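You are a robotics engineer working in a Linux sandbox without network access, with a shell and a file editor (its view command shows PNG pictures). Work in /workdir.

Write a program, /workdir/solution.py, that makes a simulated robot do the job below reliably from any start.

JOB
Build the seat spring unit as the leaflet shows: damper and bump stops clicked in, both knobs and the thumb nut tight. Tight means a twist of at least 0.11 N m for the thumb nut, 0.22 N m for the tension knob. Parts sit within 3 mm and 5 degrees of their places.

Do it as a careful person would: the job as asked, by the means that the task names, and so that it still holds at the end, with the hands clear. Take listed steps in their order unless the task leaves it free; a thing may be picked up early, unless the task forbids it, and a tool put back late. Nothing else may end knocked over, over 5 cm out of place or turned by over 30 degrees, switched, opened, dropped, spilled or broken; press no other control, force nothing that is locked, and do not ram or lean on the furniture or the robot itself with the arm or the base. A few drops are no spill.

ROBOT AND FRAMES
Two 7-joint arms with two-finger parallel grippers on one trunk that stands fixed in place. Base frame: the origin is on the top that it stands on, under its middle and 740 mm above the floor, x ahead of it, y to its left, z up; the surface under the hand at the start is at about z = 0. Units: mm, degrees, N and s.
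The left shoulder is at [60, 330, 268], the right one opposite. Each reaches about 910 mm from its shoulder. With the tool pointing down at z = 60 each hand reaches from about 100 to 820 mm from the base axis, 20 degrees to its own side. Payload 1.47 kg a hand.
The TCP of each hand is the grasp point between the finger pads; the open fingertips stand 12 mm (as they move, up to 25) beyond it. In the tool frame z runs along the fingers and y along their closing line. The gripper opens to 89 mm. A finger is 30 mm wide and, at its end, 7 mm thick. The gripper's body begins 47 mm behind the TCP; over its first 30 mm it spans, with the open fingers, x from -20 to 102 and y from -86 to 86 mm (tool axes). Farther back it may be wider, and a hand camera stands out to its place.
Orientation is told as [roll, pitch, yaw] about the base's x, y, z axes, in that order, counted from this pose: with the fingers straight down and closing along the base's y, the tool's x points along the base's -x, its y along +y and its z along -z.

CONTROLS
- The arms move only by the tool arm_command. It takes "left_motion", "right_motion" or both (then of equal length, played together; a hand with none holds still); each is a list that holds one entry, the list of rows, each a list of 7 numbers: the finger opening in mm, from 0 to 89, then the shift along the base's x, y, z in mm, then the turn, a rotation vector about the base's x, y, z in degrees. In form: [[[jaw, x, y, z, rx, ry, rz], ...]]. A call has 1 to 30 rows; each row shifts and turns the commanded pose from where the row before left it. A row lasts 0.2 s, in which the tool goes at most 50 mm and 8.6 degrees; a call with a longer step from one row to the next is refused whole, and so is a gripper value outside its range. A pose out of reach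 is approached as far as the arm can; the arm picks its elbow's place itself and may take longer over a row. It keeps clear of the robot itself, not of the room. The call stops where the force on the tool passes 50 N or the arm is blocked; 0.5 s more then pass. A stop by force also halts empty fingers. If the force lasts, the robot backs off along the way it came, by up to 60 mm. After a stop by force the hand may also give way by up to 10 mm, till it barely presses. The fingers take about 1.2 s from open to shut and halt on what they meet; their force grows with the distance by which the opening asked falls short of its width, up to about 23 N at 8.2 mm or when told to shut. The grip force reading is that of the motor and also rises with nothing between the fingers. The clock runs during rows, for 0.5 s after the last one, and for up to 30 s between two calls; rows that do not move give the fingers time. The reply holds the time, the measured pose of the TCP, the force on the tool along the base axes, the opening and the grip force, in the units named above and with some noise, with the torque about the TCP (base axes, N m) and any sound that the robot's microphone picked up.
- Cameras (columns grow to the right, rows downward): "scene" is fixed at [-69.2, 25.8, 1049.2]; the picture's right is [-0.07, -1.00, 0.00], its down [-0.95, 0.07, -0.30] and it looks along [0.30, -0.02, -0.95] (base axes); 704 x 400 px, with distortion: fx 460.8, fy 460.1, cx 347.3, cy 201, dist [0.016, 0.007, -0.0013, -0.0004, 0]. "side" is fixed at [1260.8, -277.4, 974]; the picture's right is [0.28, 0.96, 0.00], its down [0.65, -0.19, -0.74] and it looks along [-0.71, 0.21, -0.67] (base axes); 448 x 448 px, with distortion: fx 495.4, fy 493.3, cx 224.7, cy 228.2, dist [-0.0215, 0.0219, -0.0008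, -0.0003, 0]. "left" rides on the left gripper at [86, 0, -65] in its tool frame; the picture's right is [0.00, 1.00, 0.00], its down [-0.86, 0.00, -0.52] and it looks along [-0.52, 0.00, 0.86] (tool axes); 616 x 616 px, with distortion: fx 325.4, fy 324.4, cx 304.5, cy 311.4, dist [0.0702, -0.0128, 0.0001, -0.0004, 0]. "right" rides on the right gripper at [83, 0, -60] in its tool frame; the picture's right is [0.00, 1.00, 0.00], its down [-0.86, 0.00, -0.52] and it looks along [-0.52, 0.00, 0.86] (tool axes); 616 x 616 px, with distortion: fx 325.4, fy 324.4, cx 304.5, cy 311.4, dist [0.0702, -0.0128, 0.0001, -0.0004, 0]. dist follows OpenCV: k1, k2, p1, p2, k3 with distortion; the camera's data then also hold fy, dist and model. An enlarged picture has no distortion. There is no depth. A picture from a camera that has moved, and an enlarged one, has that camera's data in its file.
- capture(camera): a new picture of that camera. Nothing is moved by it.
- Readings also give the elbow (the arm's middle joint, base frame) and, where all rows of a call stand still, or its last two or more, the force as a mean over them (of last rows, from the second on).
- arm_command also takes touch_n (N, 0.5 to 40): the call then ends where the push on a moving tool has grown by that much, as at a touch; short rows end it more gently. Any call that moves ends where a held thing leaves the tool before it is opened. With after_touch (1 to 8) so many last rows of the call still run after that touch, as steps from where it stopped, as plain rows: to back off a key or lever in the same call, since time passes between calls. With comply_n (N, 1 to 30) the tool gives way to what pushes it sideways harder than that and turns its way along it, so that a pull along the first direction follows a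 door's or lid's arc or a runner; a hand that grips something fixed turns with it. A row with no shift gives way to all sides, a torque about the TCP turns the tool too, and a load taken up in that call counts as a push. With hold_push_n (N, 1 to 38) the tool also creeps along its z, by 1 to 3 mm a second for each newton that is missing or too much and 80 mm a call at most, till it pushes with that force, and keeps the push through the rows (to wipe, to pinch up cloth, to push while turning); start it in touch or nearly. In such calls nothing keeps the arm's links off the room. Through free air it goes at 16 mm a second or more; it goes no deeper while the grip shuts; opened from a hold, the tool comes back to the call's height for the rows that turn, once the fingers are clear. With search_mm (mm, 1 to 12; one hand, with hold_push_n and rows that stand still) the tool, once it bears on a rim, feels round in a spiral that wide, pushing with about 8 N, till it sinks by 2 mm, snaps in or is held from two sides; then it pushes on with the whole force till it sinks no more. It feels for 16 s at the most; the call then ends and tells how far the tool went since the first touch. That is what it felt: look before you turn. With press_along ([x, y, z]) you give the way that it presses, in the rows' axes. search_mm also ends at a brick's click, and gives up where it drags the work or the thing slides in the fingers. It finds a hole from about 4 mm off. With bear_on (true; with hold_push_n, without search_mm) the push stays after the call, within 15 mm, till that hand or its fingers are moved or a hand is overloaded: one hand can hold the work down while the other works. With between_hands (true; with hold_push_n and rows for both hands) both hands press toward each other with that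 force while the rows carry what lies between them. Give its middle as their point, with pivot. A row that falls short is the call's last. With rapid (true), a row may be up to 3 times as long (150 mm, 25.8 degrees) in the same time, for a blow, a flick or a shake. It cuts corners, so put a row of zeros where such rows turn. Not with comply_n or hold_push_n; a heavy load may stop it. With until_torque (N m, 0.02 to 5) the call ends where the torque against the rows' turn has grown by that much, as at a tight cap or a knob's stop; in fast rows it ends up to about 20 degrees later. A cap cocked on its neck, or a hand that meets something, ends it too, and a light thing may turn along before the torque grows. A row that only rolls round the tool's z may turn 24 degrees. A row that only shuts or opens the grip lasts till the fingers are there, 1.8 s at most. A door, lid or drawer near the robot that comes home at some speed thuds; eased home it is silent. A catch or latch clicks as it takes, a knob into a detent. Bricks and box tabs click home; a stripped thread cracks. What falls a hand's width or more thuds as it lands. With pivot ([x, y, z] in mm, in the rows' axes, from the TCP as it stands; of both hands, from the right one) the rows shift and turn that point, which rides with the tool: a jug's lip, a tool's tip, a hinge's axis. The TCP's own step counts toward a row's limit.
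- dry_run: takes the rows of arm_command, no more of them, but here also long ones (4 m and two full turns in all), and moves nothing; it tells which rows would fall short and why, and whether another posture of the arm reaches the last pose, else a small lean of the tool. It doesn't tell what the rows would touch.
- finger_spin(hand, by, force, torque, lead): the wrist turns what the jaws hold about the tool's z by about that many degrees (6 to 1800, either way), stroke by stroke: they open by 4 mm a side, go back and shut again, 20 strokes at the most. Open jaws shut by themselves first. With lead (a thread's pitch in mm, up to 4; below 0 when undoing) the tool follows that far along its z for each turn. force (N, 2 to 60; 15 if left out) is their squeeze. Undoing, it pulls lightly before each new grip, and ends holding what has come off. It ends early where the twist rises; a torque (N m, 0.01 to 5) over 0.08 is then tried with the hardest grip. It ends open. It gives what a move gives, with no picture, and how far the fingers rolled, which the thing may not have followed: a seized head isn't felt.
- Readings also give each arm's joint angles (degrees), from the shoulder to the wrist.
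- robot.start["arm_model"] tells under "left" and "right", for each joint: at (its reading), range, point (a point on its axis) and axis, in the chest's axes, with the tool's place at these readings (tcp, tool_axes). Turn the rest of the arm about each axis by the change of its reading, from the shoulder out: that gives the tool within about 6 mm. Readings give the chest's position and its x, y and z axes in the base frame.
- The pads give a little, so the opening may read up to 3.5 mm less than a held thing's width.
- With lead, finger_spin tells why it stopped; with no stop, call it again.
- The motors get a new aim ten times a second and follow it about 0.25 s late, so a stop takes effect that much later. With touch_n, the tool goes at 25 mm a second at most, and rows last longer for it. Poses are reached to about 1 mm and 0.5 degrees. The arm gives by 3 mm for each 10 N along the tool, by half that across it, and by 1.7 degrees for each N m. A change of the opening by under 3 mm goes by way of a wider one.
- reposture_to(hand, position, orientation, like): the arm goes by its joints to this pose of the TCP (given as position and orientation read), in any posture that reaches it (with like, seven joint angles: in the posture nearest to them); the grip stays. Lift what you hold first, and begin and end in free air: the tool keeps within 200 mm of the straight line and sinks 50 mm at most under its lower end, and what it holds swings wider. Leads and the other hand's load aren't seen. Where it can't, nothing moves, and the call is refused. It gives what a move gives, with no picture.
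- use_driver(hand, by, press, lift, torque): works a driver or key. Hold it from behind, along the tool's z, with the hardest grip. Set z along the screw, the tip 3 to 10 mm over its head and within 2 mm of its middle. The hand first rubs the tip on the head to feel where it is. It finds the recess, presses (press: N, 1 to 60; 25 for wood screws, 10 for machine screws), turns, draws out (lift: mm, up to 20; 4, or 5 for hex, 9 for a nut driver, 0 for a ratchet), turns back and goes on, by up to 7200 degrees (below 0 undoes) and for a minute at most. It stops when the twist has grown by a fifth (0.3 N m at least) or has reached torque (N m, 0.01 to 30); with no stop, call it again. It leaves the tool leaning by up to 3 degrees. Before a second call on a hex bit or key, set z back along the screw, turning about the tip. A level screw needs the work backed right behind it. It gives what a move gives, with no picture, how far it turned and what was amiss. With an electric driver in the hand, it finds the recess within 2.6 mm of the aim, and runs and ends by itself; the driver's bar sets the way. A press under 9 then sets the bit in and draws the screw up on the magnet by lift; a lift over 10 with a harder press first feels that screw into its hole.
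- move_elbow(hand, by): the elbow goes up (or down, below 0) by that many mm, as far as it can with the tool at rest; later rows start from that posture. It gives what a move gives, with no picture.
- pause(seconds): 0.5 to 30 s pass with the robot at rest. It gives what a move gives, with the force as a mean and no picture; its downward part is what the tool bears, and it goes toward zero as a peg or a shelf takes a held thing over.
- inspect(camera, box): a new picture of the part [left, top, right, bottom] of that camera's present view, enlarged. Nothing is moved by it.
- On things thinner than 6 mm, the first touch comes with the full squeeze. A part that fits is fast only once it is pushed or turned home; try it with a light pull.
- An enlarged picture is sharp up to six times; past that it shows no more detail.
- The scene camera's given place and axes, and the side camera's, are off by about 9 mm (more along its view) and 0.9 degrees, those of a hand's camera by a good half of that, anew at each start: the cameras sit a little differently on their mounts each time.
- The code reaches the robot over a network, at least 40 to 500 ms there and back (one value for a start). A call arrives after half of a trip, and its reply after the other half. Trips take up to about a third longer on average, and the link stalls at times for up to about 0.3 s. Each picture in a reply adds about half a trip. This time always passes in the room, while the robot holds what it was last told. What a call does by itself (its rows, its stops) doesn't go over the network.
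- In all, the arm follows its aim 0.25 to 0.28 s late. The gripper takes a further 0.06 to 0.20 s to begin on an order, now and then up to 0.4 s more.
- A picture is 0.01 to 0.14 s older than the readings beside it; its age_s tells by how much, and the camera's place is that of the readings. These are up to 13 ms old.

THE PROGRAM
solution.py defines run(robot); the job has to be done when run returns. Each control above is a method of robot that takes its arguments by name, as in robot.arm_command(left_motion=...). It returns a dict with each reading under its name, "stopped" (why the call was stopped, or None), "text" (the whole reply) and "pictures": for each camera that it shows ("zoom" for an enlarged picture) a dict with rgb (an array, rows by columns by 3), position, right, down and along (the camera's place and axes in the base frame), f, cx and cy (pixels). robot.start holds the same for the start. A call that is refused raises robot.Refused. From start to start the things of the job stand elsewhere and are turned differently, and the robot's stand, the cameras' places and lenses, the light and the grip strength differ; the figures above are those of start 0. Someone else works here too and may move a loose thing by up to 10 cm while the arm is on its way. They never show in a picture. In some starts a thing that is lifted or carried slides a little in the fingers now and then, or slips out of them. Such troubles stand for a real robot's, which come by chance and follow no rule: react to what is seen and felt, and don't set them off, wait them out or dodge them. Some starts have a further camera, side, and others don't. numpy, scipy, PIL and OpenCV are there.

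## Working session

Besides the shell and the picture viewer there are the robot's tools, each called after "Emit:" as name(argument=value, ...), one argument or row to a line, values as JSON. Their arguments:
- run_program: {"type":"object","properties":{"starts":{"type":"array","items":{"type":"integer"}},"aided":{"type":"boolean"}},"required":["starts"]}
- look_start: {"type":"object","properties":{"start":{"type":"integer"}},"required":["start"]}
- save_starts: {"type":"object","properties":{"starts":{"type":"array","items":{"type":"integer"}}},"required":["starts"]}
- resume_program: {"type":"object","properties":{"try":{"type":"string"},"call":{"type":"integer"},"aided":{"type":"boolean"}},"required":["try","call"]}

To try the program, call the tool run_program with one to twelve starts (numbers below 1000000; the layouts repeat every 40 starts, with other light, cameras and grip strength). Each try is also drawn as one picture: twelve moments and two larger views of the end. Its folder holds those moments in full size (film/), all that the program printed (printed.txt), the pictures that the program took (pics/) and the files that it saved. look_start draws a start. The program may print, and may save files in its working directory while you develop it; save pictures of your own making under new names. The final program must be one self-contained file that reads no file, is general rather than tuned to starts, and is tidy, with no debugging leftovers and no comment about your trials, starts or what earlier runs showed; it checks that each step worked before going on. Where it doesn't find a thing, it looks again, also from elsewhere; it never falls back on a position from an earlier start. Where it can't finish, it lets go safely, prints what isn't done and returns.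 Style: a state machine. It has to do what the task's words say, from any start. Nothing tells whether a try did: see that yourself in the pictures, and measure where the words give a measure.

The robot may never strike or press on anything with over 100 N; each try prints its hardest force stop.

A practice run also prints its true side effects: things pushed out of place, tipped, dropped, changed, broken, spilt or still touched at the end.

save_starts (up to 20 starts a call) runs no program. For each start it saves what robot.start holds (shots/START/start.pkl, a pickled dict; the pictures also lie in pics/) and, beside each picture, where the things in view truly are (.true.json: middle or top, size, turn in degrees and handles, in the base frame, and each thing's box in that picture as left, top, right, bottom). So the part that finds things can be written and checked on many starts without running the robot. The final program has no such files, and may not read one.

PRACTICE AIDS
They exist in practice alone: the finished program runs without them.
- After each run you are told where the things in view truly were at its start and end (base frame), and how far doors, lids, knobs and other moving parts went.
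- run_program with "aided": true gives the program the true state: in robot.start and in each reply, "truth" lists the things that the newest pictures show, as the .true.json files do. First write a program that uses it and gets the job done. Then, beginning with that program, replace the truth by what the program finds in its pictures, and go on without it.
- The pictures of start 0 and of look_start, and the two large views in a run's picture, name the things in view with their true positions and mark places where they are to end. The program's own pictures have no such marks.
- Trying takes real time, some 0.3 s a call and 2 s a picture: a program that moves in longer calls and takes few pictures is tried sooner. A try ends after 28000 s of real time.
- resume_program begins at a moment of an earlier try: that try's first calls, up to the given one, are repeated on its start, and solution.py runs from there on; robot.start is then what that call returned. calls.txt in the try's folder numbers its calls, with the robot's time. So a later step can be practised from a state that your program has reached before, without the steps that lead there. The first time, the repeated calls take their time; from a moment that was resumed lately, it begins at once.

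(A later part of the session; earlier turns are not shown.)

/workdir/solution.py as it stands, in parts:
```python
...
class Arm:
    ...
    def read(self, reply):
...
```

View /workdir/pics/m.png

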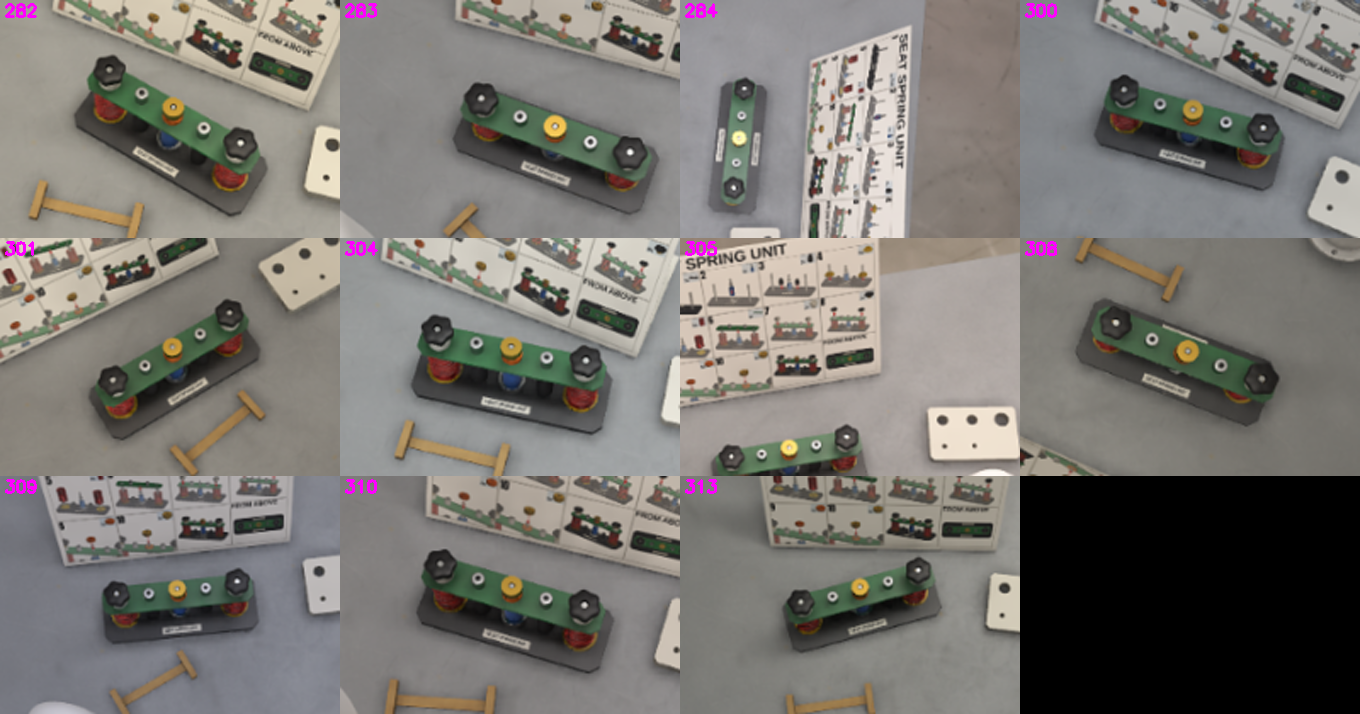

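```bash
cd /workdir && md5sum solution.py dev/clean_036.py && python -c "import ast;ast.parse(open('solution.py').read());print('syntax ok')" && wc -l solution.py && grep -nE "open\(|np\.load|pickle|imread|imwrite|truth|\.save\(" solution.py | head
```

```text
9df7094573d7f72662aebaaf48a3dfd4  solution.py
9df7094573d7f72662aebaaf48a3dfd4  dev/clean_036.py
syntax ok
2417 solution.py
```

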